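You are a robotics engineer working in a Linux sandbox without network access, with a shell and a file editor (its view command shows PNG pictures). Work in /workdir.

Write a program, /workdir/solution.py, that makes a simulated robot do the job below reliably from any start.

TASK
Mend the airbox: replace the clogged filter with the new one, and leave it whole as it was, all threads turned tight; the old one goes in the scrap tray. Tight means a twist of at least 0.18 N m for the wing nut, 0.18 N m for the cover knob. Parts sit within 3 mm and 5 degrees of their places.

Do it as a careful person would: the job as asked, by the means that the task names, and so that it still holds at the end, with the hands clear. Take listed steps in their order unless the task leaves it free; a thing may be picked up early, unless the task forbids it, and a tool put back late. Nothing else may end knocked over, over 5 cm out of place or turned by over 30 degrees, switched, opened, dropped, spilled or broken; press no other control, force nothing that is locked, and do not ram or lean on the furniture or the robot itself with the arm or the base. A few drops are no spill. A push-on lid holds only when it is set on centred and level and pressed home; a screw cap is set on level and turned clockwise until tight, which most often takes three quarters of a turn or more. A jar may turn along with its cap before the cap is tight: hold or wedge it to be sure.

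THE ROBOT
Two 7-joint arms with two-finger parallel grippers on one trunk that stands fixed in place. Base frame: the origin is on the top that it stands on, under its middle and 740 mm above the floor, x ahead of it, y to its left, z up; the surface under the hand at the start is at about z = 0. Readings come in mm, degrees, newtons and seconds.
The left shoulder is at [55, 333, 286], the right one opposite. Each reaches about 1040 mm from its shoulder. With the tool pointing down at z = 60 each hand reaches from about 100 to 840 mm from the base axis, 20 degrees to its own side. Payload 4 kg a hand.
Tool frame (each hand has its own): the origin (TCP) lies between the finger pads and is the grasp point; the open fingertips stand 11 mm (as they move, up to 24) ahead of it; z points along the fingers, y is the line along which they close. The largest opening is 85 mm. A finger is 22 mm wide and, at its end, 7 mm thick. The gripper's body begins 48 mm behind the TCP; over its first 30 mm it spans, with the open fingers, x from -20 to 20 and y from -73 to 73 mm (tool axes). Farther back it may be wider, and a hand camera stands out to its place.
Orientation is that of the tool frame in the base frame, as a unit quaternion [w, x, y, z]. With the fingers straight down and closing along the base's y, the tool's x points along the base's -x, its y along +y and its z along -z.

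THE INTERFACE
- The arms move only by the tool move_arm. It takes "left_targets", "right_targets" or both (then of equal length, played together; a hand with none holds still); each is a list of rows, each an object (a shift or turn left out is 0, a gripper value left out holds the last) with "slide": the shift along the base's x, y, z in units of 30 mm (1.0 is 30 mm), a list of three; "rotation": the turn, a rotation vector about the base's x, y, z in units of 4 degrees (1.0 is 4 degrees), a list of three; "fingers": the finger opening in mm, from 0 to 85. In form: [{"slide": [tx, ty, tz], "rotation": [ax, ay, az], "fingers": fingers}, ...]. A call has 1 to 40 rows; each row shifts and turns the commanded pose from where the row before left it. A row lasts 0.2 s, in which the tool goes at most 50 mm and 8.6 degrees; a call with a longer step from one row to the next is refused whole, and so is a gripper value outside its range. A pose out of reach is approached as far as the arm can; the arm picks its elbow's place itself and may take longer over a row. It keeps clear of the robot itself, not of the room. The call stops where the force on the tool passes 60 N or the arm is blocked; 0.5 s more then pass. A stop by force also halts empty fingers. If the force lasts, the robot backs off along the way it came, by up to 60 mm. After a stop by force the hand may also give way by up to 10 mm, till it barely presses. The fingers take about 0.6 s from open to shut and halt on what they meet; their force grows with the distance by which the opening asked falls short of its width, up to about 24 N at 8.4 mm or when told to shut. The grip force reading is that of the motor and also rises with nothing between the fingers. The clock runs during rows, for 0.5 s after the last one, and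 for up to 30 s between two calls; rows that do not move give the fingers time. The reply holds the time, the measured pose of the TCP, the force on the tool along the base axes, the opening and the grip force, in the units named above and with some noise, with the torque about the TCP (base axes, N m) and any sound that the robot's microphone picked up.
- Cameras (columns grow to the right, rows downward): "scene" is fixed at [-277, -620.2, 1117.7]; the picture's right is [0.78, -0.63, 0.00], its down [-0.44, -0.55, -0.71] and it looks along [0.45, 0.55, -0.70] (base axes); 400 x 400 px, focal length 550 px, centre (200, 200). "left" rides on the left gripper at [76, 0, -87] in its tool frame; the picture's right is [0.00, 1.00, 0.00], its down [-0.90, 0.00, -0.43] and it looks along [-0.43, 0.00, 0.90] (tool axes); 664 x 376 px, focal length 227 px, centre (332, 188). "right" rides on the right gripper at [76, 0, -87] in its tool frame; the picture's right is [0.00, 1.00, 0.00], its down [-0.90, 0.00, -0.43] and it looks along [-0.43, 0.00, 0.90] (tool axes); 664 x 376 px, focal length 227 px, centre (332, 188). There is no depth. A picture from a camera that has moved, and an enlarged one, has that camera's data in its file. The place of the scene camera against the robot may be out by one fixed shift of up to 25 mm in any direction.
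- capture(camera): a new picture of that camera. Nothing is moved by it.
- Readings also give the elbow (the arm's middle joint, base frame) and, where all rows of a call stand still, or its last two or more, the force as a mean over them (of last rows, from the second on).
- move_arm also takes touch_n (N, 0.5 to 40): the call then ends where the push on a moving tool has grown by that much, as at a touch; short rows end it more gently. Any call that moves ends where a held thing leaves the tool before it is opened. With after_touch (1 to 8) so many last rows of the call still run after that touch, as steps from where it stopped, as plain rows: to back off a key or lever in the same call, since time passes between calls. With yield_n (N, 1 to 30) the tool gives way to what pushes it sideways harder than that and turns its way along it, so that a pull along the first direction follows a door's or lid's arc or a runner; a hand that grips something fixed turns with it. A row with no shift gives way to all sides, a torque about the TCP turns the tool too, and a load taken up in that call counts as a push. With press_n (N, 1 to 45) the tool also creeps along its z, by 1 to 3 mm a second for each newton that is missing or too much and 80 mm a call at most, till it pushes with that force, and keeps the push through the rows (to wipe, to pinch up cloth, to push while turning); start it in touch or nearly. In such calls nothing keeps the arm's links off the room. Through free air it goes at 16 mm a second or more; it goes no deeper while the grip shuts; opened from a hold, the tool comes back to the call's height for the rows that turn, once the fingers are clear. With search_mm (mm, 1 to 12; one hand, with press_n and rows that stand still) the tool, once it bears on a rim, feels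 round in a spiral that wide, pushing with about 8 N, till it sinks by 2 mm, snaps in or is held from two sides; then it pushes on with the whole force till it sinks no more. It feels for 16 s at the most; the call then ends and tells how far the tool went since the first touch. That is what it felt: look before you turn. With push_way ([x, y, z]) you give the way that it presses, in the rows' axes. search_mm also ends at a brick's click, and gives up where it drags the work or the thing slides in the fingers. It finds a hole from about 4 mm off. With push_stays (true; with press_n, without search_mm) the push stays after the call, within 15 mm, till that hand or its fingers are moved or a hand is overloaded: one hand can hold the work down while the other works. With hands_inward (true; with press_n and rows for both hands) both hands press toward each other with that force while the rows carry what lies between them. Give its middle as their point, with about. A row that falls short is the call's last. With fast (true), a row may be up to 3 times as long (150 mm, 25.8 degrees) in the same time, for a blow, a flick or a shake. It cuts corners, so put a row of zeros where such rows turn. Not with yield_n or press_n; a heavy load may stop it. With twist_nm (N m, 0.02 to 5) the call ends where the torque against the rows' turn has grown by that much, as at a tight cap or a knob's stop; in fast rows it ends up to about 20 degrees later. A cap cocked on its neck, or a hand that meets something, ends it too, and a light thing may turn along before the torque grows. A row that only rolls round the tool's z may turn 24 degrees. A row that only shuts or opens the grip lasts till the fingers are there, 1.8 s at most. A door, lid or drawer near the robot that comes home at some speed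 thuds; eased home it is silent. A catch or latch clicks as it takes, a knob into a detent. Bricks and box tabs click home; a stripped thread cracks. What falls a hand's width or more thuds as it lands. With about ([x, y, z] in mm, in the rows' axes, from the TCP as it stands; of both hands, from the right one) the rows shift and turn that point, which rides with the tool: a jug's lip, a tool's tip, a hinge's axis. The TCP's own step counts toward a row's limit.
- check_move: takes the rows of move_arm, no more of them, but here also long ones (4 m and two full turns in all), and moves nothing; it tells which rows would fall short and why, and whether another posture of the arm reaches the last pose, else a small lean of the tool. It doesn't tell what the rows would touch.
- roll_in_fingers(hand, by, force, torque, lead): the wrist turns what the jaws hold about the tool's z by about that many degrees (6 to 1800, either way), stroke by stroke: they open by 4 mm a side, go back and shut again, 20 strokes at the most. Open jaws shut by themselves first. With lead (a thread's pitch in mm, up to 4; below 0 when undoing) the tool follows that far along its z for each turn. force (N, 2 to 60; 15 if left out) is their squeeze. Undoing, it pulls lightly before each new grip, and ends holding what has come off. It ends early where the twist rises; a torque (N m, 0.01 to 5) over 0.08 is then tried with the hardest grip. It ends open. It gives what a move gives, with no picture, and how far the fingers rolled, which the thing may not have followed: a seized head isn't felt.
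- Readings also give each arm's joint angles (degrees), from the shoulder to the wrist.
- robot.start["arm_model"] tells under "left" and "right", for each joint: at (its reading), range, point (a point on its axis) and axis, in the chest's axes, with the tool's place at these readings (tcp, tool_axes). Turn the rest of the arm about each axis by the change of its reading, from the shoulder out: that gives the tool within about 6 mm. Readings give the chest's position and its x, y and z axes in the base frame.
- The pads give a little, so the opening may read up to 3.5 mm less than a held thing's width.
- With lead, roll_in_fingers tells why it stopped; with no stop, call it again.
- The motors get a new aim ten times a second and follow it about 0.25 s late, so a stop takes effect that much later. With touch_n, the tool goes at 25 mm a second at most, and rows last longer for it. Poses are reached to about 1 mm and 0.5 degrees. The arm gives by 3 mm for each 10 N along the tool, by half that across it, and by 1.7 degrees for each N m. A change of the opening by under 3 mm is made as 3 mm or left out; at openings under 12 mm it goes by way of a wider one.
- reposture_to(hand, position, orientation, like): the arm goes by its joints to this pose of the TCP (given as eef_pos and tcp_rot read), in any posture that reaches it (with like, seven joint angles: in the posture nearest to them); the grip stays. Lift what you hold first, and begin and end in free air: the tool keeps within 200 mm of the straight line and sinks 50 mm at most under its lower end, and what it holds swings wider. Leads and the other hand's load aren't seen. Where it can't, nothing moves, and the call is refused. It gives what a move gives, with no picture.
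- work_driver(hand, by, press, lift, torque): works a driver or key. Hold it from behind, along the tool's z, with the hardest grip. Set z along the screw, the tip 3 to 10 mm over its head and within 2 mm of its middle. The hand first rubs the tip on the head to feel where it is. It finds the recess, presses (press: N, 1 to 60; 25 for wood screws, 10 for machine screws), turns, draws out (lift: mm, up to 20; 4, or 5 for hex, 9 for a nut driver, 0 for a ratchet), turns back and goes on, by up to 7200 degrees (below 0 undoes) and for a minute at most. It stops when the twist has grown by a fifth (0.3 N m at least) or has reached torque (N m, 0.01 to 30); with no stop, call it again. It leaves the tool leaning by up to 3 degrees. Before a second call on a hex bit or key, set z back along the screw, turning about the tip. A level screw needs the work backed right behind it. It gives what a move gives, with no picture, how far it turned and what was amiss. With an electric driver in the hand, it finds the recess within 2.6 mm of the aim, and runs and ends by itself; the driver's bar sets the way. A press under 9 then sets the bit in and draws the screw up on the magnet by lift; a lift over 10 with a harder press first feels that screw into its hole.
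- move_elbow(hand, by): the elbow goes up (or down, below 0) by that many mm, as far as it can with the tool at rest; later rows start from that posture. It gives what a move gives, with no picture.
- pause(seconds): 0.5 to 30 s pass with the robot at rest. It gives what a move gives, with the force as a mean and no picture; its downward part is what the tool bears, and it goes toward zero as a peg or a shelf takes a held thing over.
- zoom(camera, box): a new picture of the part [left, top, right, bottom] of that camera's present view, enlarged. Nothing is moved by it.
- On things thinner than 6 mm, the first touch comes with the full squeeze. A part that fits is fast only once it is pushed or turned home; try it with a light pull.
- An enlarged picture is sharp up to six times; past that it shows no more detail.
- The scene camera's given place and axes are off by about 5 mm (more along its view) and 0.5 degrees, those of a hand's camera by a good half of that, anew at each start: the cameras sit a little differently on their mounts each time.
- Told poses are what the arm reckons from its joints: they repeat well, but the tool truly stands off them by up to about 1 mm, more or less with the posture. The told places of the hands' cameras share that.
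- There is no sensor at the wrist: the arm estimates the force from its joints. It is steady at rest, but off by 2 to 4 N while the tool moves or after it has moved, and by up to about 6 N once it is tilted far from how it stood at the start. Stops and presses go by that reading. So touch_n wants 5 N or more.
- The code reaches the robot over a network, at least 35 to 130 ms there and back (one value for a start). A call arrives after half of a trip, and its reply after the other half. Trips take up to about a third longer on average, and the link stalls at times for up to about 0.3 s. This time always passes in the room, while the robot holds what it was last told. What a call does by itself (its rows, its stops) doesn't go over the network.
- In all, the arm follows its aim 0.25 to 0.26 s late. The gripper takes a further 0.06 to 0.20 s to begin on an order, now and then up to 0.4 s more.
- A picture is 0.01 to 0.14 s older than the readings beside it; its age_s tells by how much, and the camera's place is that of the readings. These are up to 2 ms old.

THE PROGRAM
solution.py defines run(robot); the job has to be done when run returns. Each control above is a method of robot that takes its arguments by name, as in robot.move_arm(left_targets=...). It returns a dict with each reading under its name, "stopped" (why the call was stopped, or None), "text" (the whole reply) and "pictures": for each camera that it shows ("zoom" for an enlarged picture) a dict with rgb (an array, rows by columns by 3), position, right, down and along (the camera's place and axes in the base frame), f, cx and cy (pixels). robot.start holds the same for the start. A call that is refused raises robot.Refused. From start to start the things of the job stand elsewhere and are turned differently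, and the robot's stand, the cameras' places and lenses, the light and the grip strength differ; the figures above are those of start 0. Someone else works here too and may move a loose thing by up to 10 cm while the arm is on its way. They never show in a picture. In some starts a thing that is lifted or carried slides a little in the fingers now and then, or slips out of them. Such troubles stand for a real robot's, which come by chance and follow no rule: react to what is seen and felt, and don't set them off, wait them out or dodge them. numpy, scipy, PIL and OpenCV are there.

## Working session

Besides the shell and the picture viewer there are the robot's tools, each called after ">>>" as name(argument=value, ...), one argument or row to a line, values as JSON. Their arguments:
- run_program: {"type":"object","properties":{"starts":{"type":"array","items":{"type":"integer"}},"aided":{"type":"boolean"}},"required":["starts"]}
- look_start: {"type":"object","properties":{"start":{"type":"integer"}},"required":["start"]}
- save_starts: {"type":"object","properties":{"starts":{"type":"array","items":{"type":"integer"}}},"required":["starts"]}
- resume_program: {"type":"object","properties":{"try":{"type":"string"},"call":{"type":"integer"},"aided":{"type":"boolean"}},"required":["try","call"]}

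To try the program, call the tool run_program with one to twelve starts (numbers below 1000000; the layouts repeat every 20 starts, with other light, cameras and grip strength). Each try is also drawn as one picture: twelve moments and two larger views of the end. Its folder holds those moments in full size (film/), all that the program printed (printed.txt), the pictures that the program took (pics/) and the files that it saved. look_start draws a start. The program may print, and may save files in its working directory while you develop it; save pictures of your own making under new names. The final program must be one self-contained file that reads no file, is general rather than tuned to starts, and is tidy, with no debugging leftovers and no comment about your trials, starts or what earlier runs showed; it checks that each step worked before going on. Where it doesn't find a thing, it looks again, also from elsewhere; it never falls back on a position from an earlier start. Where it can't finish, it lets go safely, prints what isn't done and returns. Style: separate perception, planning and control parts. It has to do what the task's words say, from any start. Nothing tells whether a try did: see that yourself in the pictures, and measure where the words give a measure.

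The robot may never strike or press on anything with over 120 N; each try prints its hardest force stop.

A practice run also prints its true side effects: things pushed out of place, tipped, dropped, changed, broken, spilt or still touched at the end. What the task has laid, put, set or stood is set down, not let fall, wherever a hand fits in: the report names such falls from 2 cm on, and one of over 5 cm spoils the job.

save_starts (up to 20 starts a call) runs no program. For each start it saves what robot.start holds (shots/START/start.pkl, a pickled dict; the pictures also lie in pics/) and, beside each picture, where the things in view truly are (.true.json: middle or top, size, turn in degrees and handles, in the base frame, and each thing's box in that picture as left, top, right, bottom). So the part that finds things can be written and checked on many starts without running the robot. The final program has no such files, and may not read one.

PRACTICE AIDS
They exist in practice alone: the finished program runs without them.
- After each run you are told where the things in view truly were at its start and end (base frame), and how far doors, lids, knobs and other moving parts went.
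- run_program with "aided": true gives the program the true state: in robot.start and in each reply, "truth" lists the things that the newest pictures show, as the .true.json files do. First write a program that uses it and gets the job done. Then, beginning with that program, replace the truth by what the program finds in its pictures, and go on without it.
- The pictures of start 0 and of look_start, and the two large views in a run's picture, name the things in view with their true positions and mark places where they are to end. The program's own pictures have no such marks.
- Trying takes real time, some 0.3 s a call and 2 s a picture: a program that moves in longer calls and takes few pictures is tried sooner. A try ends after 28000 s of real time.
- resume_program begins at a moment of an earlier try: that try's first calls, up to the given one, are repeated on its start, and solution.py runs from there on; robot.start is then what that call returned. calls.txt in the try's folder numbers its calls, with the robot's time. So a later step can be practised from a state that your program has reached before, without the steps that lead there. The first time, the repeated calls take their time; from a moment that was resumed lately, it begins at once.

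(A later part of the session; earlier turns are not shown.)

View /workdir/runs/015_start2/film.png

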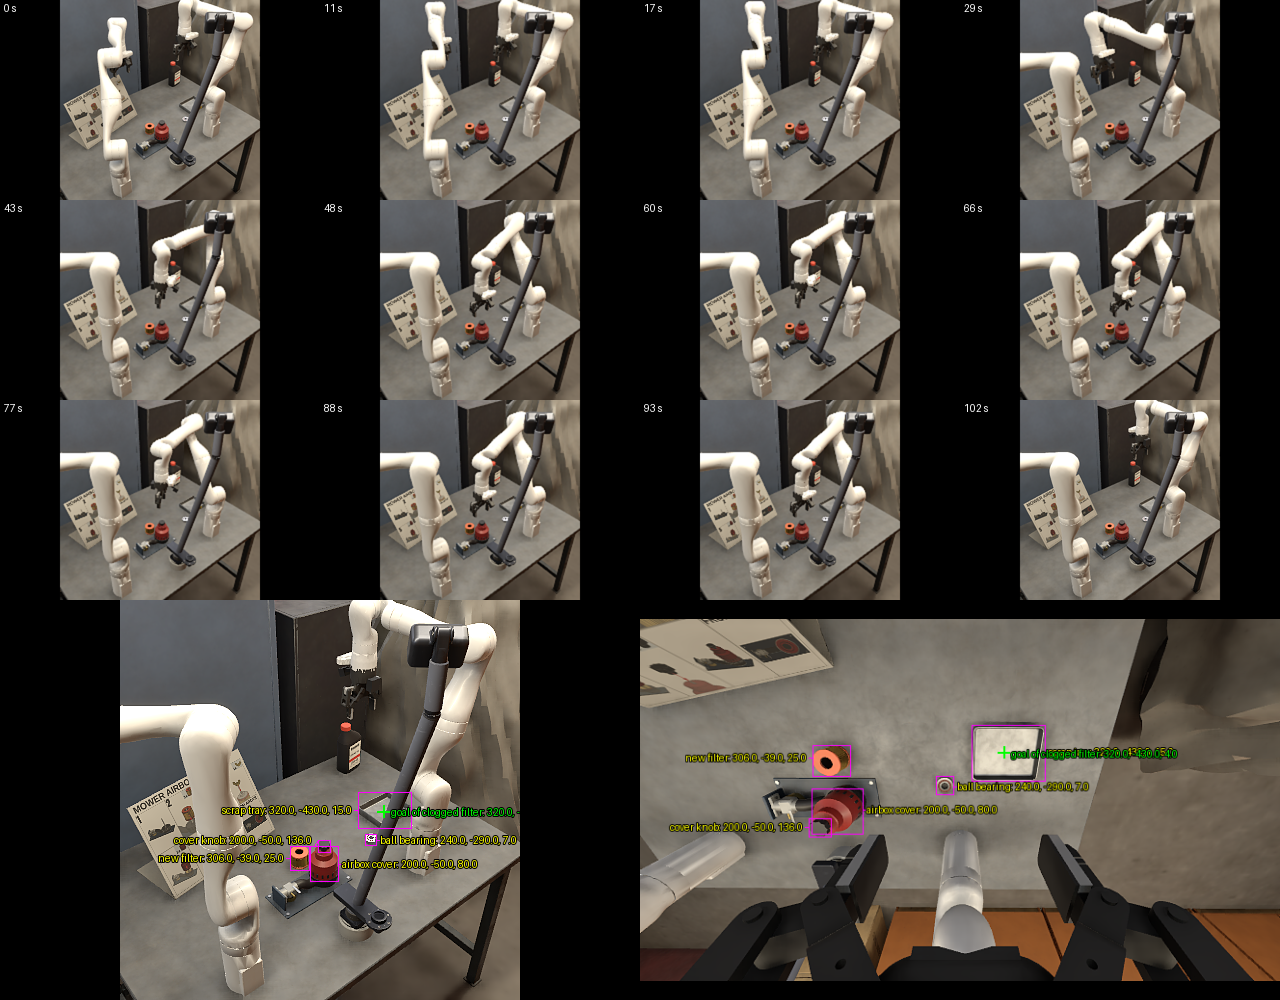

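```bash
cd /workdir/runs; sed -i 's/np.float64(\([0-9.]*\))/\1/g' 015_*/log.txt; grep -n -B7 -A3 "PRINT put the clogged" 015_start0/log.txt | cut -c1-250 | head -50; echo; grep -n -B6 -A22 "PRINT put the clogged filter in the scrap tray: the right" 015_start4/log.txt | cut -c1-250
```

```text
289-#260 t401 r scrap>take_from_stud>rise 8 [252.2 146.5 193.3] yaw -45 w 58.0 F [ 0.2  0.  -1.3] Mz -0.33 J [ 23. -52.  10.  65.] 
290-#261 t401 r scrap>travel>rise 1 [252.1 146.6 193. ] yaw -45 w 58.0 F [ 0.1 -0.2 -1.2] Mz -0.33 J [ 23. -52.  10.  65.] 
291-#262 t407 r scrap>travel>move 27 [249.3 192.7 192.9] yaw 105 w 58.0 F [ 1.5  1.6 -1.2] Mz -0.17 J [  86.   34.  -13. -138.] 
292-   v046 recognise scrap scrap tray met [0.34, 0.3, 0.12] [241.27 161.32   0.13] tilt 0.0 spin 90 col 1.00 T None None -90.0 None 1.1s
293-#264 t409 r scrap>travel>rise 1 [249.5 192.7 193.2] yaw 105 w 58.0 F [ 1.2  1.4 -0.9] Mz -0.11 J [  86.   34.  -13. -138.] 
294-#265 t415 r scrap>travel>move 23 [242.  158.  193.5] yaw -75 w 58.0 F [ 0.  -2.1 -0.3] Mz -0.02 J [ 29. -45.  11.  32.] 
295-   v047 recognise scrap scrap tray met [0.2, 0.3, 0.07] NONE T [370.0, -230.0, 15.0] [0.0, 30.0] -90.0 0 1.2s
296:PRINT put the clogged filter in the scrap tray: the tray is not where it was
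297-#267 t418 r let_go>unload>park>travel>move 8 [400.9 147.2 193.4] yaw -75 w 58.0 F [ 0.6 -0.2  0.2] Mz 0.04 J [ 18. -46.  12.  48.] 
298-#268 t421 r let_go>unload>park>lower_onto>rise 6 [401.4 147.9  80.2] yaw -75 w 58.0 F [-0.2 -1.1 -1.1] Mz -0.07 J [ 20. -40.  17.  48.] 
299-#269 t423 r let_go>unload>park>lower_onto>feel_down>rise 9 [400.9 147.7  49.7] yaw -75 w 58.0 F [-0.3 -2.2  1.3] Mz 0.04 J [ 21. -38.  18.  48.] stopped in row 9 (right hand): the force on the tool changed by as much as was asked; the commanded p
--
315-#285 t445 r scrap>grasp>travel>move 8 [353.5 189.8  91.4] yaw -150 w 82.8 F [ 1.8 -0.4 -1.9] Mz 0.16 J [ 90.  28.  26. -68.] 
316-#286 t446 r scrap>grasp>move 1 [353.6 190.3  91.2] yaw -150 w 82.8 F [ 2.1 -0.6 -1.1] Mz 0.17 J [ 90.  28.  26. -68.] 
317-#287 t448 r scrap>grasp>feel_down>rise 11 [354.5 190.5  69.3] yaw -150 w 82.8 F [ 1.8 -0.4 -0.1] Mz 0.05 J [ 91.  29.  25. -69.] stopped in row 8 (right hand): the force on the tool changed by as much as was asked; the commanded pose now lies on 
318-#288 t449 r scrap>grasp>feel_down>rise 1 [354.4 190.7  67.9] yaw -150 w 82.8 F [ 2.2 -0.1  2. ] Mz 0.13 J [ 90.  28.  25. -69.] 
319-#289 t450 r scrap>grasp>feel_down>rise 5 [354.8 190.6  66.5] yaw -150 w 82.8 F [ 2.  -1.1  0.4] Mz 0.22 J [ 90.  28.  25. -68.] stopped in row 3 (right hand): the force on the tool changed by as much as was asked; the commanded pose now lies on t
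320-#290 t450 r scrap>grasp>feel_down>rise 1 [354.9 190.9  66.2] yaw -150 w 82.8 F [4.7 1.2 1.7] Mz 0.15 J [ 89.  28.  25. -68.] 
321-#291 t451 r scrap>grasp>feel_down>rise 1 [355.3 190.4  66.6] yaw -150 w 82.8 F [ 4.2  1.8 -0.6] Mz 0.07 J [ 90.  28.  25. -68.] 
322:PRINT put the clogged filter in the scrap tray: the fingers met something on their way down
323-#292 t453 r let_go>withdraw>fingers 3 [355.4 190.5  66.6] yaw -150 w 82.8 F [ 0.7 -0.3 -1.4] Mz 0.12 J [ 90.  28.  25. -68.] 
324-#293 t455 r let_go>withdraw>rise 9 [354.1 190.4 200.4] yaw -150 w 82.8 F [ 0.5 -0.9 -1.9] Mz 0.12 J [ 87.  22.  24. -60.] 
325-#294 t456 l let_go>withdraw>fingers 3 [280.8 560.8 420.3] yaw 180 w 85.2 F [ 0.7  0.8 -0.1] Mz -0.09 J [-84. -39.   1.  45.] 
--
332-#300 t466 r scrap>grasp>feel_down>rise 11 [354.4 189.6  49.3] yaw -150 w 82.8 F [ 2.1 -1.2 -0.6] Mz 0.44 J [ 92.  31.  13. -58.] 
333-#301 t468 r scrap>grasp>close>fingers 3 [354.8 188.9  50. ] yaw -150 w 58.0 F [ 5.  -2.5  0.6] Mz 0.46 J [ 92.  31.  13. -58.] 
334-#302 t470 r scrap>travel>rise 7 [353.7 189.2 194.6] yaw -150 w 58.0 F [ 1.5 -0.9 -2.2] Mz 0.12 J [ 92.  30.  15. -52.] 
335-#303 t472 r scrap>travel>move 6 [236.6 157.9 195.1] yaw -150 w 58.0 F [ 0.8 -1.2 -2.2] Mz 0.27 J [116.  41.  20. -68.] 
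336-   v053 recognise scrap scrap tray met [0.39, 0.09, 0.29] [240.18 256.73   0.38] tilt 0.0 spin 90 col 1.00 T None None -90.0 None 1.2s
337-#305 t475 r scrap>travel>move 8 [240.4 251.6 195.2] yaw -90 w 58.0 F [ 0.6 -1.1  0.1] Mz -0.08 J [ 43. -34.  18.   7.] 
338-   v054 recognise scrap scrap tray met [0.28, 0.21, 0.11] NONE T None None -90.0 None 1.0s
339:PRINT put the clogged filter in the scrap tray: the tray is not where it was
340-#307 t479 r let_go>unload>park>travel>move 10 [401.7 144.1 140.2] yaw -90 w 58.0 F [-0.2 -0.6  0.7] Mz 0.07 J [ 12. -48.  22.  29.] 
341-#308 t481 r let_go>unload>park>lower_onto>rise 3 [401.3 145.2  80.7] yaw -90 w 58.0 F [-0.6 -0.7 -0.8] Mz -0.04 J [ 15. -42.  24.  29.] 
342-#309 t483 r let_go>unload>park>lower_onto>feel_down>rise 9 [401.3 145.3  49.4] yaw -90 w 58.0 F [-0.9 -2.8  0.8] Mz -0.02 J [ 17. -39.  25.  29.] stopped in row 9 (right hand): the force on the tool changed by as much as was asked; the commanded 
--
353-   v055 on_level scrap>locate>see_on_table clogged filter met [0.59] [401.35 151.83  -0.01] tilt 0.0 spin 30 col 0.76 T [402.0, 152.0, 25.0] [0.0, 50.0] -61.0 0 0.0s
354-#320 t496 r scrap>grasp>move 1 [401.3 152.   91.5] yaw -75 w 82.0 F [ 0.4 -0.2  0.8] Mz -0.03 J [ 38. -35.  31.  30.] 
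355-#321 t499 r scrap>grasp>feel_down>rise 11 [400.9 151.9  50.4] yaw -75 w 82.0 F [0.3 0.3 0.7] Mz 0.1 J [ 39. -33.  33.  29.] 
356-#322 t500 r scrap>grasp>close>fingers 3 [401.  151.9  50.4] yaw -75 w 58.0 F [0.  0.2 0.9] Mz 0.11 J [ 39. -33.  33.  29.] 
357-#323 t502 r scrap>travel>rise 5 [401.4 152.2 140.5] yaw -75 w 58.0 F [ 0.8  0.  -1. ] Mz 0.0 J [ 38. -36.  29.  32.] 
358-#324 t504 r scrap>travel>move 9 [239.3 257.4 139.6] yaw -105 w 58.0 F [ 1.1  1.5 -0.7] Mz 0.06 J [ 61. -28.  24. -12.] 
359-   v056 recognise scrap scrap tray met [0.14, 0.16, 0.08] NONE T None None -90.0 None 1.2s
360:PRINT put the clogged filter in the scrap tray: the tray is not where it was
361-#326 t506 r let_go>unload>park>travel>rise 1 [239.6 257.2 139.7] yaw -105 w 58.0 F [ 0.8  1.3 -0.5] Mz 0.05 J [ 61. -28.  24. -12.] 
362-#327 t509 r let_go>unload>park>travel>move 9 [400.  150.7 140.2] yaw -105 w 58.0 F [-0.2  1.6 -1.1] Mz 0.07 J [ 41. -30.  24.   5.] 
363-#328 t510 r let_go>unload>park>lower_onto>rise 3 [400.3 150.2  79.5] yaw -105 w 58.0 F [ 0.2  0.9 -0.6] Mz 0.14 J [ 41. -28.  26.   3.] 
--
375-   v057 on_level scrap>locate>see_on_table clogged filter met [0.58] [400.04 150.72  -0.  ] tilt 0.0 spin -0 col 0.74 T [400.0, 150.0, 25.0] [0.0, 50.0] -91.0 0 0.0s
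376-#340 t524 r scrap>grasp>move 1 [400.6 150.6  92.2] yaw -75 w 82.8 F [ 0.6 -0.6  1.3] Mz 0.08 J [ 39. -34.  30.  31.] 

288-#259 t430 r scrap>take_from_stud>rise 5 [195.7 151.4 100.4] yaw -15 w 58.1 F [-0.7 -0.5  1.8] Mz -0.05 J [ 68. -36.  53.  40.] 
289-#260 t433 r scrap>take_from_stud>rise 8 [195.  151.3 194.8] yaw -15 w 58.1 F [1.4 0.7 2.2] Mz -0.18 J [ 67. -38.  47.  48.] 
290-#261 t433 r scrap>travel>rise 1 [195.  151.2 194.6] yaw -15 w 58.1 F [1.4 0.7 2. ] Mz -0.18 J [ 67. -38.  47.  48.] 
291-#262 t435 r scrap>travel>move 4 [200.3 179.8 194. ] yaw -39 w 58.1 F [ 1.5 -0.4  1.5] Mz -0.15 J [ 72. -32.  41.  37.] 
292-#263 t436 r scrap>travel>move 1 [200.5 179.7 194.2] yaw -39 w 58.1 F [ 1.4 -0.4  1.4] Mz -0.15 J [ 72. -32.  41.  37.] 
293-#264 t436 r scrap>travel>move 1 [200.5 179.7 194.2] yaw -39 w 58.1 F [ 1.5 -0.4  1.4] Mz -0.15 J [ 72. -32.  41.  37.] 
294:PRINT put the clogged filter in the scrap tray: the right arm did not get where it was sent
295-#265 t438 r let_go>unload>park>travel>rise 4 [200.5 179.7 194.2] yaw -39 w 58.1 F [ 1.5 -0.4  1.4] Mz -0.15 J [ 72. -32.  41.  37.] 
296-#266 t438 r let_go>unload>park>travel>move 13 [200.5 179.7 194.2] yaw -39 w 58.1 F [ 1.5 -0.4  1.4] Mz -0.16 J [ 72. -32.  41.  37.] 
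297-#267 t439 r let_go>unload>park>travel>move 13 [200.5 179.7 194.2] yaw -39 w 58.1 F [ 1.5 -0.4  1.4] Mz -0.15 J [ 72. -32.  41.  37.] 
298-#268 t440 r let_go>unload>park>travel>move 13 [200.5 179.7 194.2] yaw -39 w 58.1 F [ 1.5 -0.4  1.3] Mz -0.16 J [ 72. -32.  41.  37.] 
299-PRINT clearing the right hand: the right arm did not get where it was sent
300-#269 t442 r let_go>withdraw>feel_down>rise 25 [200.3 180.5 183.7] yaw -39 w 58.1 F [0.2 0.6 2.2] Mz -0.1 J [ 69. -40.  46.  34.] stopped in row 5 (right hand): the force on the tool changed by as much as was asked; the commanded pose now lies on 
301-#270 t443 r let_go>withdraw>feel_down>rise 1 [200.3 180.7 183.6] yaw -39 w 58.1 F [0.2 0.4 5.8] Mz -0.09 J [ 69. -39.  46.  34.] 
302-#271 t444 r let_go>withdraw>feel_down>rise 1 [200.3 180.7 183.6] yaw -39 w 58.1 F [0.4 0.5 4.5] Mz -0.1 J [ 69. -39.  46.  34.] 
303-#272 t445 r let_go>withdraw>release>fingers 3 [200.3 180.6 182.6] yaw -39 w 82.5 F [0.4 0.3 1.6] Mz 0.06 J [ 69. -40.  46.  34.] 
304-#273 t446 r let_go>withdraw>fingers 3 [200.3 180.7 182.5] yaw -39 w 85.1 F [ 1.  -0.2  1.4] Mz 0.17 J [ 69. -39.  46.  34.] 
305-#274 t447 r let_go>withdraw>rise 2 [200.4 180.7 200.4] yaw -39 w 85.1 F [ 2.3 -1.   2. ] Mz -0.08 J [ 69. -40.  45.  35.] 
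306-#275 t449 l let_go>withdraw>fingers 3 [279.5 560.4 419.7] yaw -180 w 85.1 F [0.3 1.9 1.2] Mz 0.3 J [-0. 46.  0. 47.] 
307-#276 t450 l let_go>withdraw>rise 1 [279.6 560.3 419.7] yaw -180 w 85.1 F [0.3 1.9 1.1] Mz 0.31 J [-0. 46.  0. 47.] 
308-#277 t452 r scrap>locate>travel>move 3 [202.7 180.6 179.7] yaw -54 w 82.5 F [1.7 0.1 2.6] Mz 0.03 J [ 62. -41.  38.  25.] 
309-#278 t453 r scrap>locate>travel>move 2 [202.1 180.5  96.3] yaw -54 w 82.5 F [ 0.5 -0.1  1.6] Mz 0.1 J [ 62. -38.  40.  21.] 
310-   v046 recognise scrap>locate>see_on_table clogged filter met [0.11] NONE T [190.0, 182.0, 70.0] [35.0, 104.0] -173.0 80 0.2s
311-#280 t454 r scrap>locate>search>travel>rise 1 [202.9 180.2 111.1] yaw -54 w 82.5 F [ 0.7 -1.5  0.2] Mz 0.11 J [ 62. -40.  41.  21.] 
312-#281 t456 r scrap>locate>search>travel>move 9 [279.6   0.5 419.7] yaw -0 w 85.1 F [ 0.2 -0.7  0.9] Mz 0.01 J [ 11. -77.  20. 100.] 
313-   v048 recognise scrap>locate>search>spot clogged filter met [0.04] NONE T [190.0, 182.0, 70.0] [35.0, 104.0] -173.0 80 0.2s
314-   v049 recognise scrap>locate>search>spot clogged filter met [0.03] NONE T [190.0, 182.0, 70.0] [35.0, 104.0] -173.0 80 0.1s
315-   v050 recognise scrap>locate>search>spot clogged filter met [0.03] NONE T [190.0, 182.0, 70.0] [35.0, 104.0] -173.0 80 0.1s
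316-   v051 recognise scrap>locate>search>spot clogged filter met [] NONE T [190.0, 182.0, 70.0] [35.0, 104.0] -173.0 80 0.1s
```

```bash
cd /workdir/runs; grep -n -B6 -A12 "PRINT take off the ret" 015_start3/log.txt | cut -c1-280; echo;  grep -n -B8 -A12 "PRINT put on the retainer: the fi" 015_start3/log.txt | cut -c1-250; echo; grep -n -B8 -A12 "PRINT clearing" 015_start7/log.txt | cut -c1-250;  echo; grep -n -B8 -A8 "PRINT clearing" 015_start5/log.txt | cut -c1-250
```

```text
272-   v044 on_level take_off>locate>see_on_stud retainer met [0.75] [200.56 100.14  86.01] tilt 0.0 spin -0 col 0.99 T [200.0, 100.0, 92.0] [86.0, 97.0] -90.0 0 0.0s
273-#245 t374 r take_off>take_from_stud>grasp>move 1 [200.6 100.3 166. ] yaw -18 w 42.0 F [ 0.8 -0.6  0.1] Mz -0.07 J [ 39. -53.  34.  60.] 
274-#246 t378 r take_off>take_from_stud>grasp>feel_down>rise 13 [200.  100.  114.8] yaw -18 w 42.0 F [1.  0.1 2.1] Mz -0.01 J [ 41. -49.  38.  57.] 
275-#247 t379 r take_off>take_from_stud>grasp>close>fingers 3 [200.1 100.  115.1] yaw -18 w 24.1 F [1.2 0.3 2.3] Mz -0.01 J [ 41. -49.  38.  57.] 
276-#248 t381 r take_off>take_from_stud>rise 5 [200.8 100.6 129.1] yaw -18 w 24.1 F [ 1.5 -0.6 -1.8] Mz -0.21 J [ 41. -50.  37.  58.] 
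277-#249 t382 r take_off>take_from_stud>rise 4 [200.   99.8 173.6] yaw -18 w 0.0 F [ 1.5  0.2 -1.9] Mz -0.26 J [ 39. -53.  33.  61.] stopped in row 4 (right hand): the held thing left the tool; the commanded pose is now the measured one
278:PRINT take off the retainer: it slipped out of the fingers
279-#250 t384 r let_go>withdraw>fingers 3 [200.1  99.9 173.3] yaw -18 w 46.5 F [ 1.7  0.3 -2.1] Mz -0.26 J [ 39. -53.  33.  61.] 
280-#251 t385 r let_go>withdraw>rise 2 [200.1  99.4 199.9] yaw -18 w 46.5 F [ 0.6 -0.4 -1.5] Mz -0.33 J [ 38. -54.  31.  62.] 
281-#252 t386 l let_go>withdraw>fingers 3 [280.1 559.4 420.3] yaw -180 w 85.1 F [-0.8 -2.1 -0.8] Mz -0.18 J [51. 78. 15. 28.] 
282-#253 t387 l let_go>withdraw>rise 1 [280.1 559.4 420.3] yaw -180 w 85.1 F [-0.8 -2.1 -0.8] Mz -0.16 J [51. 78. 15. 28.] 
283-#254 t388 r take_off>locate>travel>move 1 [200.5  99.8 187.2] yaw -18 w 42.3 F [0.6 0.2 1.2] Mz 0.05 J [ 39. -53.  32.  62.] 
284-#255 t389 r take_off>locate>travel>move 1 [199.7  99.5 166.2] yaw -18 w 42.3 F [ 1.  -1.5  1.4] Mz -0.01 J [ 40. -52.  34.  60.] 
285-   v045 recognise take_off>locate>see_on_stud retainer met [0.79] [200.7  100.09  86.07] tilt 0.0 spin -0 col 0.99 T [201.0, 100.0, 92.0] [86.0, 97.0] -84.0 0 0.1s
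286-   v045 on_level take_off>locate>see_on_stud retainer met [0.78] [200.73 100.09  86.  ] tilt 0.0 spin -0 col 0.99 T [201.0, 100.0, 92.0] [86.0, 97.0] -84.0 0 0.0s
287-#257 t390 r take_off>take_from_stud>grasp>move 1 [200.9 100.5 165.8] yaw -17 w 42.3 F [ 1.  -0.6  0.1] Mz 0.04 J [ 39. -52.  34.  61.] 
288-#258 t393 r take_off>take_from_stud>grasp>feel_down>rise 13 [200.4  99.4 114.8] yaw -17 w 42.3 F [ 1.6 -0.5  1.5] Mz -0.03 J [ 42. -49.  38.  58.] 
289-#259 t395 r take_off>take_from_stud>grasp>close>fingers 3 [200.6  99.4 115.1] yaw -17 w 24.1 F [ 1.7 -0.8  1.5] Mz -0.03 J [ 41. -49.  38.  58.] 
290-#260 t396 r take_off>take_from_stud>rise 5 [201.  100.  129.1] yaw -17 w 24.1 F [ 0.   0.7 -2.2] Mz -0.31 J [ 41. -50.  36.  59.] 

354-#316 t476 r put_on>rise 1 [200.3 100.4 178.7] yaw -18 w 82.9 F [ 0.3  0.  -0.6] Mz -0.22 J [ 45. -42.  25.  68.] 
355-#317 t478 r put_on>locate>travel>move 6 [-20.5 149.6 129.2] yaw -15 w 42.8 F [ 2.4  0.1 -0.3] Mz -0.04 J [ 76. -38.  29.  41.] 
356-#318 t479 r put_on>locate>travel>move 2 [-20.2 149.9  70.8] yaw -15 w 42.8 F [-0.4  0.1  0.6] Mz -0.07 J [ 78. -35.  33.  38.] 
357-   v056 recognise put_on>locate>see_on_table retainer met [0.78] [-20.53 149.49   0.14] tilt 0.0 spin -0 col 0.97 T [-21.0, 149.0, 6.0] [0.0, 11.0] -83.0 0 0.1s
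358-   v056 on_level put_on>locate>see_on_table retainer met [0.78] [-20.47 149.48   0.  ] tilt 0.0 spin -0 col 0.97 T [-21.0, 149.0, 6.0] [0.0, 11.0] -83.0 0 0.0s
359-#320 t480 r put_on>take_from_table>grasp>move 1 [-20.5 149.8  70.8] yaw -15 w 42.8 F [0.  0.1 0.8] Mz 0.0 J [ 78. -35.  33.  38.] 
360-#321 t483 r put_on>take_from_table>grasp>feel_down>rise 11 [-20.4 149.5  28.9] yaw -15 w 42.8 F [ 1.2 -0.1  1.9] Mz 0.02 J [ 80. -32.  36.  36.] 
361-#322 t484 r put_on>take_from_table>grasp>close>fingers 3 [-20.9 150.   29. ] yaw -15 w 0.0 F [1.8 1.4 1. ] Mz -0.17 J [ 80. -32.  36.  36.] 
362:PRINT put on the retainer: the fingers did not close on it squarely
363-#323 t486 r let_go>withdraw>fingers 3 [-20.9 150.   29. ] yaw -15 w 46.5 F [1.7 1.4 0.9] Mz -0.18 J [ 80. -32.  36.  36.] 
364-#324 t489 r let_go>withdraw>rise 12 [-20.5 149.7 201.4] yaw -15 w 46.5 F [ 1.2  1.  -1.2] Mz -0.32 J [ 75. -41.  25.  44.] 
365-#325 t490 l let_go>withdraw>fingers 3 [280.1 559.4 420.3] yaw -180 w 85.1 F [-0.7 -2.2 -0.7] Mz -0.18 J [51. 78. 15. 28.] 
366-#326 t491 l let_go>withdraw>rise 1 [280.1 559.4 420.3] yaw -180 w 85.1 F [-0.8 -2.3 -0.7] Mz -0.19 J [51. 78. 15. 28.] 
367-#327 t492 r put_on>locate>travel>move 3 [-21.  150.   71.1] yaw -15 w 42.3 F [ 0.5 -0.3  0.6] Mz -0.01 J [ 78. -35.  33.  38.] 
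368-   v057 recognise put_on>locate>see_on_table retainer met [0.01] NONE T [-25.0, 231.0, 6.0] [0.0, 11.0] -87.0 0 0.1s
369-#329 t493 r put_on>locate>search>travel>rise 2 [-20.8 149.3 157.8] yaw -15 w 42.3 F [ 0.6  1.1 -1.6] Mz -0.26 J [ 76. -40.  27.  42.] 
370-#330 t496 r put_on>locate>search>travel>move 10 [280.1  -1.1 420. ] yaw -0 w 85.1 F [ 0.9 -0.5  0. ] Mz -0.29 J [ 16. -57.   8. 111.] 
371-   v059 recognise put_on>locate>search>spot retainer met [0.08] NONE T [-25.0, 231.0, 6.0] [0.0, 11.0] -87.0 0 0.1s
372-   v060 recognise put_on>locate>search>spot retainer met [0.21] NONE T [-25.0, 231.0, 6.0] [0.0, 11.0] -87.0 0 0.1s
373-   v061 recognise put_on>locate>search>spot retainer met [0.07] NONE T [-25.0, 231.0, 6.0] [0.0, 11.0] -87.0 0 0.1s
374-   v062 recognise put_on>locate>search>spot retainer met [0.07] NONE T [-25.0, 231.0, 6.0] [0.0, 11.0] -87.0 0 0.2s

326-   v049 recognise scrap scrap tray met [0.13, 0.21, 0.08] NONE T None None -90.0 None 1.1s
327-PRINT put the clogged filter in the scrap tray: the tray is not where it was
328-#296 t460 r let_go>unload>park>travel>move 9 [337.2 172.7  90.6] yaw -30 w 58.1 F [-1.4 -1.2 -0.9] Mz 0.02 J [ 57. -23.  37.  59.] 
329-#297 t460 r let_go>unload>park>lower_onto>rise 1 [336.9 172.3  80.7] yaw -30 w 58.1 F [-1.  -0.4  0.3] Mz -0.12 J [ 57. -23.  37.  58.] 
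330-#298 t463 r let_go>unload>park>lower_onto>feel_down>rise 9 [336.8 173.   58.2] yaw -31 w 58.1 F [ 0.3 -0.3  2.4] Mz -0.11 J [ 58. -22.  38.  57.] stopped in row 8 (right hand): the force on the tool changed by as much as was asked; the commanded 
331-#299 t464 r let_go>unload>park>lower_onto>feel_down>rise 1 [336.8 173.2  58.1] yaw -31 w 58.1 F [-0.2 -0.9  5.3] Mz -0.12 J [ 58. -22.  38.  57.] 
332-#300 t464 r let_go>unload>park>lower_onto>feel_down>rise 1 [336.8 173.2  58.2] yaw -31 w 58.1 F [ 0.2 -0.5  4.2] Mz -0.11 J [ 58. -22.  38.  57.] 
333-   v050 recognise let_go>unload>park>lower_onto>see_in_hand clogged filter met [0.12, 0.13, 0.08] NONE T [352.0, 165.0, 38.0] [-5.0, 81.0] 54.0 56 0.2s
334:PRINT clearing the right hand: it is not to be seen in the fingers
335-#302 t466 r let_go>withdraw>feel_down>rise 25 [336.9 173.3  57.8] yaw -31 w 58.1 F [ 0.  -0.4  0.8] Mz -0.12 J [ 58. -22.  38.  57.] stopped in row 3 (right hand): the force on the tool changed by as much as was asked; the commanded pose now lies
336-#303 t467 r let_go>withdraw>feel_down>rise 1 [337.1 173.4  57.9] yaw -31 w 58.1 F [0.8 0.4 3.8] Mz -0.16 J [ 58. -22.  38.  57.] 
337-#304 t467 r let_go>withdraw>feel_down>rise 1 [336.8 172.5  57.8] yaw -31 w 58.1 F [0.3 0.2 0.9] Mz -0.19 J [ 57. -22.  38.  57.] 
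338-#305 t469 r let_go>withdraw>release>fingers 3 [336.8 172.6  57.8] yaw -31 w 82.7 F [0.6 0.2 0.6] Mz -0.19 J [ 57. -22.  38.  57.] 
339-#306 t470 r let_go>withdraw>fingers 3 [336.8 172.5  57.7] yaw -31 w 82.7 F [0.6 0.3 0.4] Mz -0.19 J [ 57. -22.  38.  57.] 
340-#307 t473 r let_go>withdraw>rise 10 [336.8 172.9 200.5] yaw -31 w 82.7 F [-0.6  0.  -1.3] Mz -0.28 J [ 57. -26.  33.  65.] 
341-#308 t474 l let_go>withdraw>fingers 3 [279.5 558.9 419.7] yaw -180 w 85.0 F [ 2.1 -0.4  0. ] Mz -0.02 J [-23.  23.   0.  46.] 
342-#309 t475 l let_go>withdraw>rise 1 [279.5 558.9 419.7] yaw -180 w 85.0 F [ 1.7 -0.6  0.2] Mz -0.03 J [-23.  23.   0.  46.] 
343-#310 t476 r scrap>locate>travel>move 3 [337.7 172.   97.1] yaw -46 w 82.7 F [-0.6  0.4  0.3] Mz -0.05 J [ 47. -28.  24.  57.] 
344-   v051 recognise scrap>locate>see_on_table clogged filter met [0.09] NONE T [338.0, 179.0, 29.0] [-1.0, 59.0] 59.0 90 0.1s
345-#312 t478 r scrap>locate>search>travel>rise 3 [338.1 170.9 211.9] yaw -46 w 82.7 F [ 0.5 -0.5 -0.5] Mz -0.1 J [ 47. -30.  21.  60.] 
346-#313 t482 r scrap>locate>search>travel>move 17 [379.   39.7 419.5] yaw 180 w 82.7 F [-0.1  0.5 -0.9] Mz -0.1 J [ 53.  -2.   9. -54.] 

321-#290 t468 r let_go>withdraw>fingers 3 [ 360.5 -330.8  420.4] yaw 180 w 85.1 F [ 0.4  0.6 -2. ] Mz 0.14 J [-6. -6. -0.  0.] 
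322-#291 t469 r let_go>withdraw>rise 1 [ 360.4 -330.8  420.4] yaw 180 w 85.1 F [ 0.4  0.5 -2. ] Mz 0.14 J [-6. -6. -0.  0.] 
323-#292 t470 l let_go>unload>park>travel>rise 1 [ 22.  165.7  60.7] yaw 120 w 57.6 F [ 0.9 -0.3  0.5] Mz 0.03 J [ 61. -32.  10. -40.] 
324-#293 t471 l let_go>unload>park>travel>move 2 [ 22.4 145.   81.1] yaw 120 w 57.6 F [ 0.8 -0.5 -0.5] Mz 0.0 J [ 59. -34.   7. -39.] 
325-#294 t473 l let_go>unload>park>lower_onto>feel_down>rise 9 [ 22.  145.9  55.6] yaw 120 w 57.6 F [ 0.7 -0.7  1.8] Mz 0.17 J [ 62. -31.  10. -40.] stopped in row 8 (left hand): the force on the tool changed by as much as was asked; the commanded po
326-#295 t474 l let_go>unload>park>lower_onto>feel_down>rise 1 [ 22.1 145.8  55.6] yaw 120 w 57.6 F [ 1.1 -0.7  8.2] Mz 0.17 J [ 62. -31.  10. -40.] 
327-#296 t474 l let_go>unload>park>lower_onto>feel_down>rise 1 [ 22.1 145.8  55.6] yaw 120 w 57.6 F [ 0.6 -0.7  5.2] Mz 0.16 J [ 62. -31.  10. -40.] 
328-   v052 recognise let_go>unload>park>lower_onto>see_in_hand new filter met [0.13, 0.12, 0.11] NONE T [23.0, 144.0, 33.0] [-3.0, 69.0] -24.0 18 0.2s
329:PRINT clearing the left hand: it is not to be seen in the fingers
330-#298 t476 l let_go>withdraw>feel_down>rise 25 [ 22.1 146.   55.3] yaw 120 w 57.6 F [ 0.8 -0.4  1.1] Mz 0.13 J [ 62. -31.  10. -40.] stopped in row 2 (left hand): the force on the tool changed by as much as was asked; the commanded pose now lies o
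331-#299 t477 l let_go>withdraw>feel_down>rise 1 [ 22.2 145.7  55.3] yaw 120 w 57.6 F [ 0.7 -0.8  8. ] Mz 0.11 J [ 62. -31.  10. -40.] 
332-#300 t477 l let_go>withdraw>feel_down>rise 1 [ 22.1 145.7  55.3] yaw 120 w 57.6 F [ 0.5 -0.6  1.7] Mz 0.13 J [ 62. -31.  10. -40.] 
333-#301 t479 l let_go>withdraw>release>fingers 3 [ 22.2 145.7  55.3] yaw 120 w 82.4 F [ 0.7 -0.3  1.4] Mz 0.13 J [ 62. -31.  10. -40.] 
334-#302 t480 l let_go>withdraw>fingers 3 [ 22.2 145.7  55.3] yaw 120 w 85.1 F [ 0.7 -0.4  1.4] Mz 0.12 J [ 62. -31.  10. -40.] 
335-#303 t483 l let_go>withdraw>rise 10 [ 22.2 145.4 200.2] yaw 120 w 85.1 F [ 0.  -0.2  0. ] Mz -0.11 J [ 50. -41.  -4. -30.] 
336-#304 t484 l put_on>locate>travel>rest>fly>move 4 [ 22.2 145.3 340.1] yaw 120 w 85.1 F [ 1.6 -0.3  0. ] Mz -0.1 J [ 44. -41.  -9. -24.] 
337-#305 t487 l put_on>locate>travel>rest>fly>move 11 [278.8 560.1 420.5] yaw 180 w 85.1 F [0.  0.6 0.1] Mz 0.03 J [16. 62.  1. 46.] 
```

```bash
cd /workdir/runs; sed -n 283,327p 015_start7/log.txt | cut -c1-200; echo; sed -n 300,321p 015_start5/log.txt | cut -c1-200
```

```text
#256 t395 r take_off>park>lower_onto>feel_down>rise 9 [ 40.2 170.4  28.1] yaw -26 w 23.8 F [ 0.8 -0.4  2.3] Mz -0.01 J [ 69. -39.  42.  28.] stopped in row 9 (right hand): the force on the tool change
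#257 t396 r take_off>park>lower_onto>feel_down>rise 1 [ 40.2 170.7  28.1] yaw -26 w 23.8 F [ 0.6 -0.7  4.5] Mz -0.02 J [ 69. -39.  42.  28.] 
#258 t397 r take_off>park>lower_onto>feel_down>rise 1 [ 40.1 170.7  28.1] yaw -26 w 23.8 F [ 0.8 -0.4  2.2] Mz -0.02 J [ 69. -39.  42.  28.] 
#259 t398 r take_off>park>lower_onto>release>fingers 3 [ 40.1 170.8  28.1] yaw -26 w 42.1 F [ 0.7 -0.3  1.8] Mz -0.03 J [ 69. -39.  42.  28.] 
#260 t400 r take_off>park>lower_onto>rise 3 [ 40.1 170.5  69.7] yaw -26 w 42.1 F [ 0.3  0.2 -1.4] Mz -0.2 J [ 68. -42.  39.  30.] 
   v045 recognise take_off>see_on_table retainer met [0.66] [ 39.6  171.34   0.7 ] tilt 0.0 spin -0 col 0.99 T [40.0, 171.0, 6.0] [0.0, 11.0] -90.0 0 0.1s
   v045 on_level take_off>see_on_table retainer met [0.63] [ 39.9  171.21   0.01] tilt 0.0 spin -0 col 0.99 T [40.0, 171.0, 6.0] [0.0, 11.0] -90.0 0 0.0s
#262 t401 r scrap>locate>travel>rise 1 [ 40.2 170.9 109.2] yaw -26 w 42.1 F [-0.6 -0.1 -0.6] Mz -0.2 J [ 67. -44.  36.  32.] 
#263 t403 r scrap>locate>travel>move 7 [199.4 -50.4 166.2] yaw -26 w 81.9 F [-0.4 -0.1  1. ] Mz -0.12 J [ 17. -59.  25.  63.] 
   v046 recognise scrap>locate>see_on_stud clogged filter met [0.51] [199.62 -50.27  36.07] tilt 0.0 spin 0 col 0.77 T [200.0, -50.0, 61.0] [36.0, 86.0] -90.0 0 0.1s
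   v046 on_level scrap>locate>see_on_stud clogged filter met [0.51] [199.64 -50.28  36.  ] tilt 0.0 spin 0 col 0.77 T [200.0, -50.0, 61.0] [36.0, 86.0] -90.0 0 0.0s
#265 t405 r scrap>take_from_stud>grasp>travel>move 4 [195.9 -46.6 127.5] yaw -30 w 81.9 F [ 0.7 -1.   1.3] Mz -0.14 J [ 57. -40.  46.  22.] 
#266 t406 r scrap>take_from_stud>grasp>move 1 [195.3 -47.9 127.5] yaw -30 w 81.9 F [ 1.1 -0.6  1.1] Mz -0.17 J [ 56. -40.  46.  22.] 
#267 t408 r scrap>take_from_stud>grasp>feel_down>rise 11 [196.  -47.8  86.2] yaw -30 w 81.9 F [0.6 0.3 2.1] Mz -0.14 J [ 60. -37.  52.  15.] 
#268 t410 r scrap>take_from_stud>grasp>close>fingers 3 [195.8 -47.8  86.2] yaw -30 w 58.1 F [1.  0.4 1.9] Mz -0.17 J [ 60. -37.  52.  15.] 
#269 t412 r scrap>take_from_stud>rise 5 [195.6 -47.9 100.2] yaw -30 w 58.1 F [-0.7  0.  -2.1] Mz -0.23 J [ 58. -38.  50.  17.] 
#270 t414 r scrap>take_from_stud>rise 8 [195.1 -47.8 194.5] yaw -30 w 58.1 F [-0.9  0.9 -3. ] Mz -0.29 J [ 52. -44.  38.  33.] 
#271 t415 r scrap>travel>rise 1 [195.1 -48.  194. ] yaw -30 w 58.1 F [-1.   0.8 -2.9] Mz -0.28 J [ 52. -44.  38.  33.] 
#272 t419 r scrap>travel>move 19 [192.   83.3 194.9] yaw 180 w 58.1 F [-0.5 -2.  -0.8] Mz -0.15 J [ 48. -15. -14. -56.] 
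   v047 recognise scrap scrap tray met [0.16, 0.08, 0.1] NONE T None None -90.0 None 1.2s
PRINT put the clogged filter in the scrap tray: the tray is not where it was
#274 t423 r let_go>unload>park>travel>move 9 [343.7 147.5  90.2] yaw 120 w 58.1 F [-0.3 -0.4 -0.3] Mz -0.07 J [ 44.  -4. -33. -82.] 
#275 t424 r let_go>unload>park>lower_onto>rise 1 [342.7 147.1  80.3] yaw 120 w 58.1 F [0.1 0.2 1. ] Mz 0.01 J [ 44.  -4. -33. -82.] 
#276 t426 r let_go>unload>park>lower_onto>feel_down>rise 9 [343.7 147.3  49.9] yaw 120 w 58.1 F [0.9 0.4 1.4] Mz 0.09 J [ 43.  -5. -35. -79.] stopped in row 9 (right hand): the force on the tool chang
#277 t427 r let_go>unload>park>lower_onto>feel_down>rise 1 [343.8 147.6  49.9] yaw 120 w 58.1 F [ 0.1 -0.2  4.4] Mz 0.07 J [ 43.  -5. -35. -79.] 
#278 t428 r let_go>unload>park>lower_onto>feel_down>rise 1 [343.2 146.9  50. ] yaw 120 w 58.1 F [1.3 0.4 2.1] Mz 0.11 J [ 43.  -5. -35. -79.] 
#279 t430 r let_go>unload>park>lower_onto>release>fingers 3 [343.3 147.1  49.1] yaw 120 w 81.9 F [1.  0.1 1.8] Mz 0.09 J [ 43.  -5. -35. -79.] 
#280 t431 r let_go>unload>park>lower_onto>rise 3 [343.4 147.   91.4] yaw 120 w 81.9 F [ 0.4 -0.5 -0.8] Mz -0.03 J [ 44.  -3. -33. -82.] 
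#281 t432 r let_go>withdraw>fingers 3 [343.3 147.2  91.2] yaw 120 w 85.0 F [ 0.3 -0.7 -0.6] Mz -0.03 J [ 44.  -3. -33. -82.] 
#282 t434 r let_go>withdraw>rise 8 [342.6 147.4 199.9] yaw 120 w 84.6 F [-0.2 -0.1 -1.1] Mz -0.09 J [ 46.  -0. -29. -91.] 
#283 t436 l let_go>withdraw>fingers 3 [279.5 558.9 419.7] yaw -180 w 85.0 F [ 1.7 -0.7 -0.2] Mz -0.03 J [-23.  23.   0.  46.] 
#284 t437 l let_go>withdraw>rise 1 [279.5 558.9 419.7] yaw -180 w 85.0 F [ 1.8 -0.7 -0.3] Mz -0.03 J [-23.  23.   0.  46.] 
#285 t438 r scrap>locate>travel>rise 2 [342.7 147.2 262. ] yaw 120 w 84.6 F [-1.   0.3 -0.2] Mz 0.06 J [ 47.   1. -27. -96.] 
#286 t444 r scrap>locate>travel>move 27 [340.8 152.5 261.4] yaw -30 w 81.9 F [ 0.9  0.2 -0.4] Mz -0.05 J [ 43. -36.  23.  76.] 
#287 t446 r scrap>locate>travel>move 4 [340.4 152.9  92.5] yaw -30 w 81.9 F [-1.1  0.8  0.7] Mz -0.08 J [ 43. -32.  28.  70.] 
   v048 recognise scrap>locate>see_on_table clogged filter met [0.47] [340.17 150.58  -0.45] tilt 0.0 spin 150 col 0.74 T [342.0, 151.0, 25.0] [0.0, 50.0] 60.0 0 0.1s
   v048 on_level scrap>locate>see_on_table clogged filter met [0.45] [340.03 150.65  -0.01] tilt 0.0 spin 150 col 0.74 T [342.0, 151.0, 25.0] [0.0, 50.0] 60.0 0 0.0s
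#289 t447 r scrap>grasp>travel>move 3 [337.3 152.7  92.4] yaw -15 w 81.9 F [ 0.   0.3 -0.8] Mz -0.18 J [ 53. -26.  41.  69.] 
#290 t448 r scrap>grasp>move 1 [336.8 151.7  92.6] yaw -15 w 81.9 F [-0.2  0.9  0.2] Mz -0.21 J [ 53. -26.  41.  69.] 
#291 t451 r scrap>grasp>feel_down>rise 11 [336.3 152.4  50.9] yaw -15 w 81.9 F [1.  0.2 2.6] Mz -0.18 J [ 54. -25.  43.  66.] 
#292 t452 r scrap>grasp>close>fingers 3 [337.3 152.1  50.9] yaw -15 w 58.1 F [0.3 0.4 2.6] Mz -0.23 J [ 54. -25.  43.  66.] 
#293 t454 r scrap>travel>rise 2 [336.6 151.5  92. ] yaw -15 w 58.1 F [-0.3  0.6 -2.1] Mz -0.27 J [ 53. -26.  41.  69.] 
#294 t456 r scrap>travel>move 8 [185.3  83.6 115.4] yaw -60 w 58.1 F [ 1.9 -0.8  2. ] Mz -0.19 J [ 67. -20.  24.  21.] 
   v049 recognise scrap scrap tray met [0.13, 0.21, 0.08] NONE T None None -90.0 None 1.1s
PRINT put the clogged filter in the scrap tray: the tray is not where it was

   v048 recognise scrap>lower_onto>see_in_hand clogged filter met [0.46, 0.33, 0.45] [ 370.27 -229.75    3.64] tilt 0.5 spin 150 col 0.42 T [371.0, -230.0, 29.0] [4.0, 55.0] 69.0 1 0.2s
#272 t439 r scrap>lower_onto>release>fingers 3 [ 373.7 -231.8   60.5] yaw 150 w 82.4 F [-0.2  0.8  0.5] Mz 0.05 J [ -1.  -7. -12. -27.] 
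#273 t440 r scrap>lower_onto>rise 3 [ 373.7 -232.2  102.6] yaw 150 w 82.4 F [-0.1  2.1 -0.2] Mz 0.09 J [ -1.  -7. -12. -28.] 
   v049 recognise scrap>see_on_table clogged filter met [0.52] [ 371.63 -230.41    3.56] tilt 0.0 spin 150 col 0.54 T [371.0, -230.0, 29.0] [4.0, 54.0] 69.0 0 0.2s
   v049 on_level scrap>see_on_table clogged filter met [0.51] [ 371.9  -230.55    3.99] tilt 0.0 spin 150 col 0.54 T [371.0, -230.0, 29.0] [4.0, 54.0] 69.0 0 0.0s
#275 t442 r put_on>locate>travel>rest>fly>move 6 [ 373.2 -231.9  340.2] yaw 150 w 82.4 F [ 0.7  1.4 -0.5] Mz 0.11 J [ -1.  -7. -12. -36.] 
#276 t444 r put_on>locate>travel>rest>fly>move 5 [ 360.1 -331.3  420.6] yaw 180 w 85.1 F [ 0.7  0.5 -2. ] Mz 0.1 J [-7. -6. -0.  1.] 
#277 t446 l put_on>locate>travel>move 8 [248.9 457.6  91.3] yaw 150 w 82.4 F [1.1 0.7 1. ] Mz 0.2 J [ 3. 19. 14. 34.] 
   v050 recognise put_on>locate>see_on_table new filter met [0.52] [243.69 460.18  -0.76] tilt 0.0 spin 0 col 0.81 T [243.0, 462.0, 25.0] [0.0, 50.0] 7.0 0 0.1s
#279 t447 l put_on>take_from_table>grasp>move 1 [248.  457.3  91.7] yaw 150 w 82.4 F [ 1.1 -0.2  0.9] Mz 0.12 J [ 3. 20. 14. 34.] 
#280 t450 l put_on>take_from_table>grasp>feel_down>rise 11 [247.8 457.6  50.1] yaw 150 w 82.4 F [-0.1  0.6  1.8] Mz -0.01 J [ 3. 20. 12. 34.] 
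#281 t451 l put_on>take_from_table>grasp>close>fingers 3 [247.7 457.5  50.3] yaw 150 w 57.6 F [-0.1  0.4  2. ] Mz -0.01 J [ 3. 20. 12. 34.] 
#282 t452 l put_on>take_from_table>rise 3 [247.9 457.6  62.4] yaw 150 w 57.6 F [-0.3  0.   1. ] Mz -0.11 J [ 3. 20. 13. 34.] 
#283 t456 l put_on>take_from_table>park>travel>rise 13 [247.8 457.  340.8] yaw 150 w 57.6 F [ 0.9 -1.2  1.3] Mz -0.01 J [ 8. 19. 17. 40.] 
#284 t460 l put_on>take_from_table>park>travel>move 17 [ 20.9 165.5 340.4] yaw 120 w 57.6 F [ 0.5 -0.3  0.5] Mz 0.11 J [ 41. -41. -10. -21.] the left upper arm leant on something, up to 27 N
#285 t463 l put_on>take_from_table>park>lower_onto>rise 12 [ 21.8 165.3  79.9] yaw 120 w 57.6 F [ 0.5 -1.6  0.4] Mz -0.04 J [ 58. -34.   8. -39.] 
#286 t465 l put_on>take_from_table>park>lower_onto>feel_down>rise 9 [ 22.  165.9  55.5] yaw 120 w 57.6 F [ 0.1 -0.7  1. ] Mz 0.12 J [ 61. -31.  10. -40.] stopped in row 8 (left hand): the force on the
#287 t466 l put_on>take_from_table>park>lower_onto>feel_down>rise 1 [ 22.1 165.7  55.5] yaw 120 w 57.6 F [ 0.4 -1.1  7.5] Mz 0.12 J [ 61. -31.  10. -40.] 
#288 t467 l put_on>take_from_table>park>lower_onto>feel_down>rise 1 [ 22.1 165.8  55.5] yaw 120 w 57.6 F [ 0.  -0.8  4.5] Mz 0.12 J [ 61. -31.  10. -40.] 
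   v051 recognise put_on>take_from_table>park>lower_onto>see_in_hand new filter met [0.14, 0.12, 0.11] NONE T [23.0, 164.0, 33.0] [-3.0, 69.0] -24.0 18 0.2s
PRINT put on the new filter: it is not to be seen in the fingers
#290 t468 r let_go>withdraw>fingers 3 [ 360.5 -330.8  420.4] yaw 180 w 85.1 F [ 0.4  0.6 -2. ] Mz 0.14 J [-6. -6. -0.  0.] 
```

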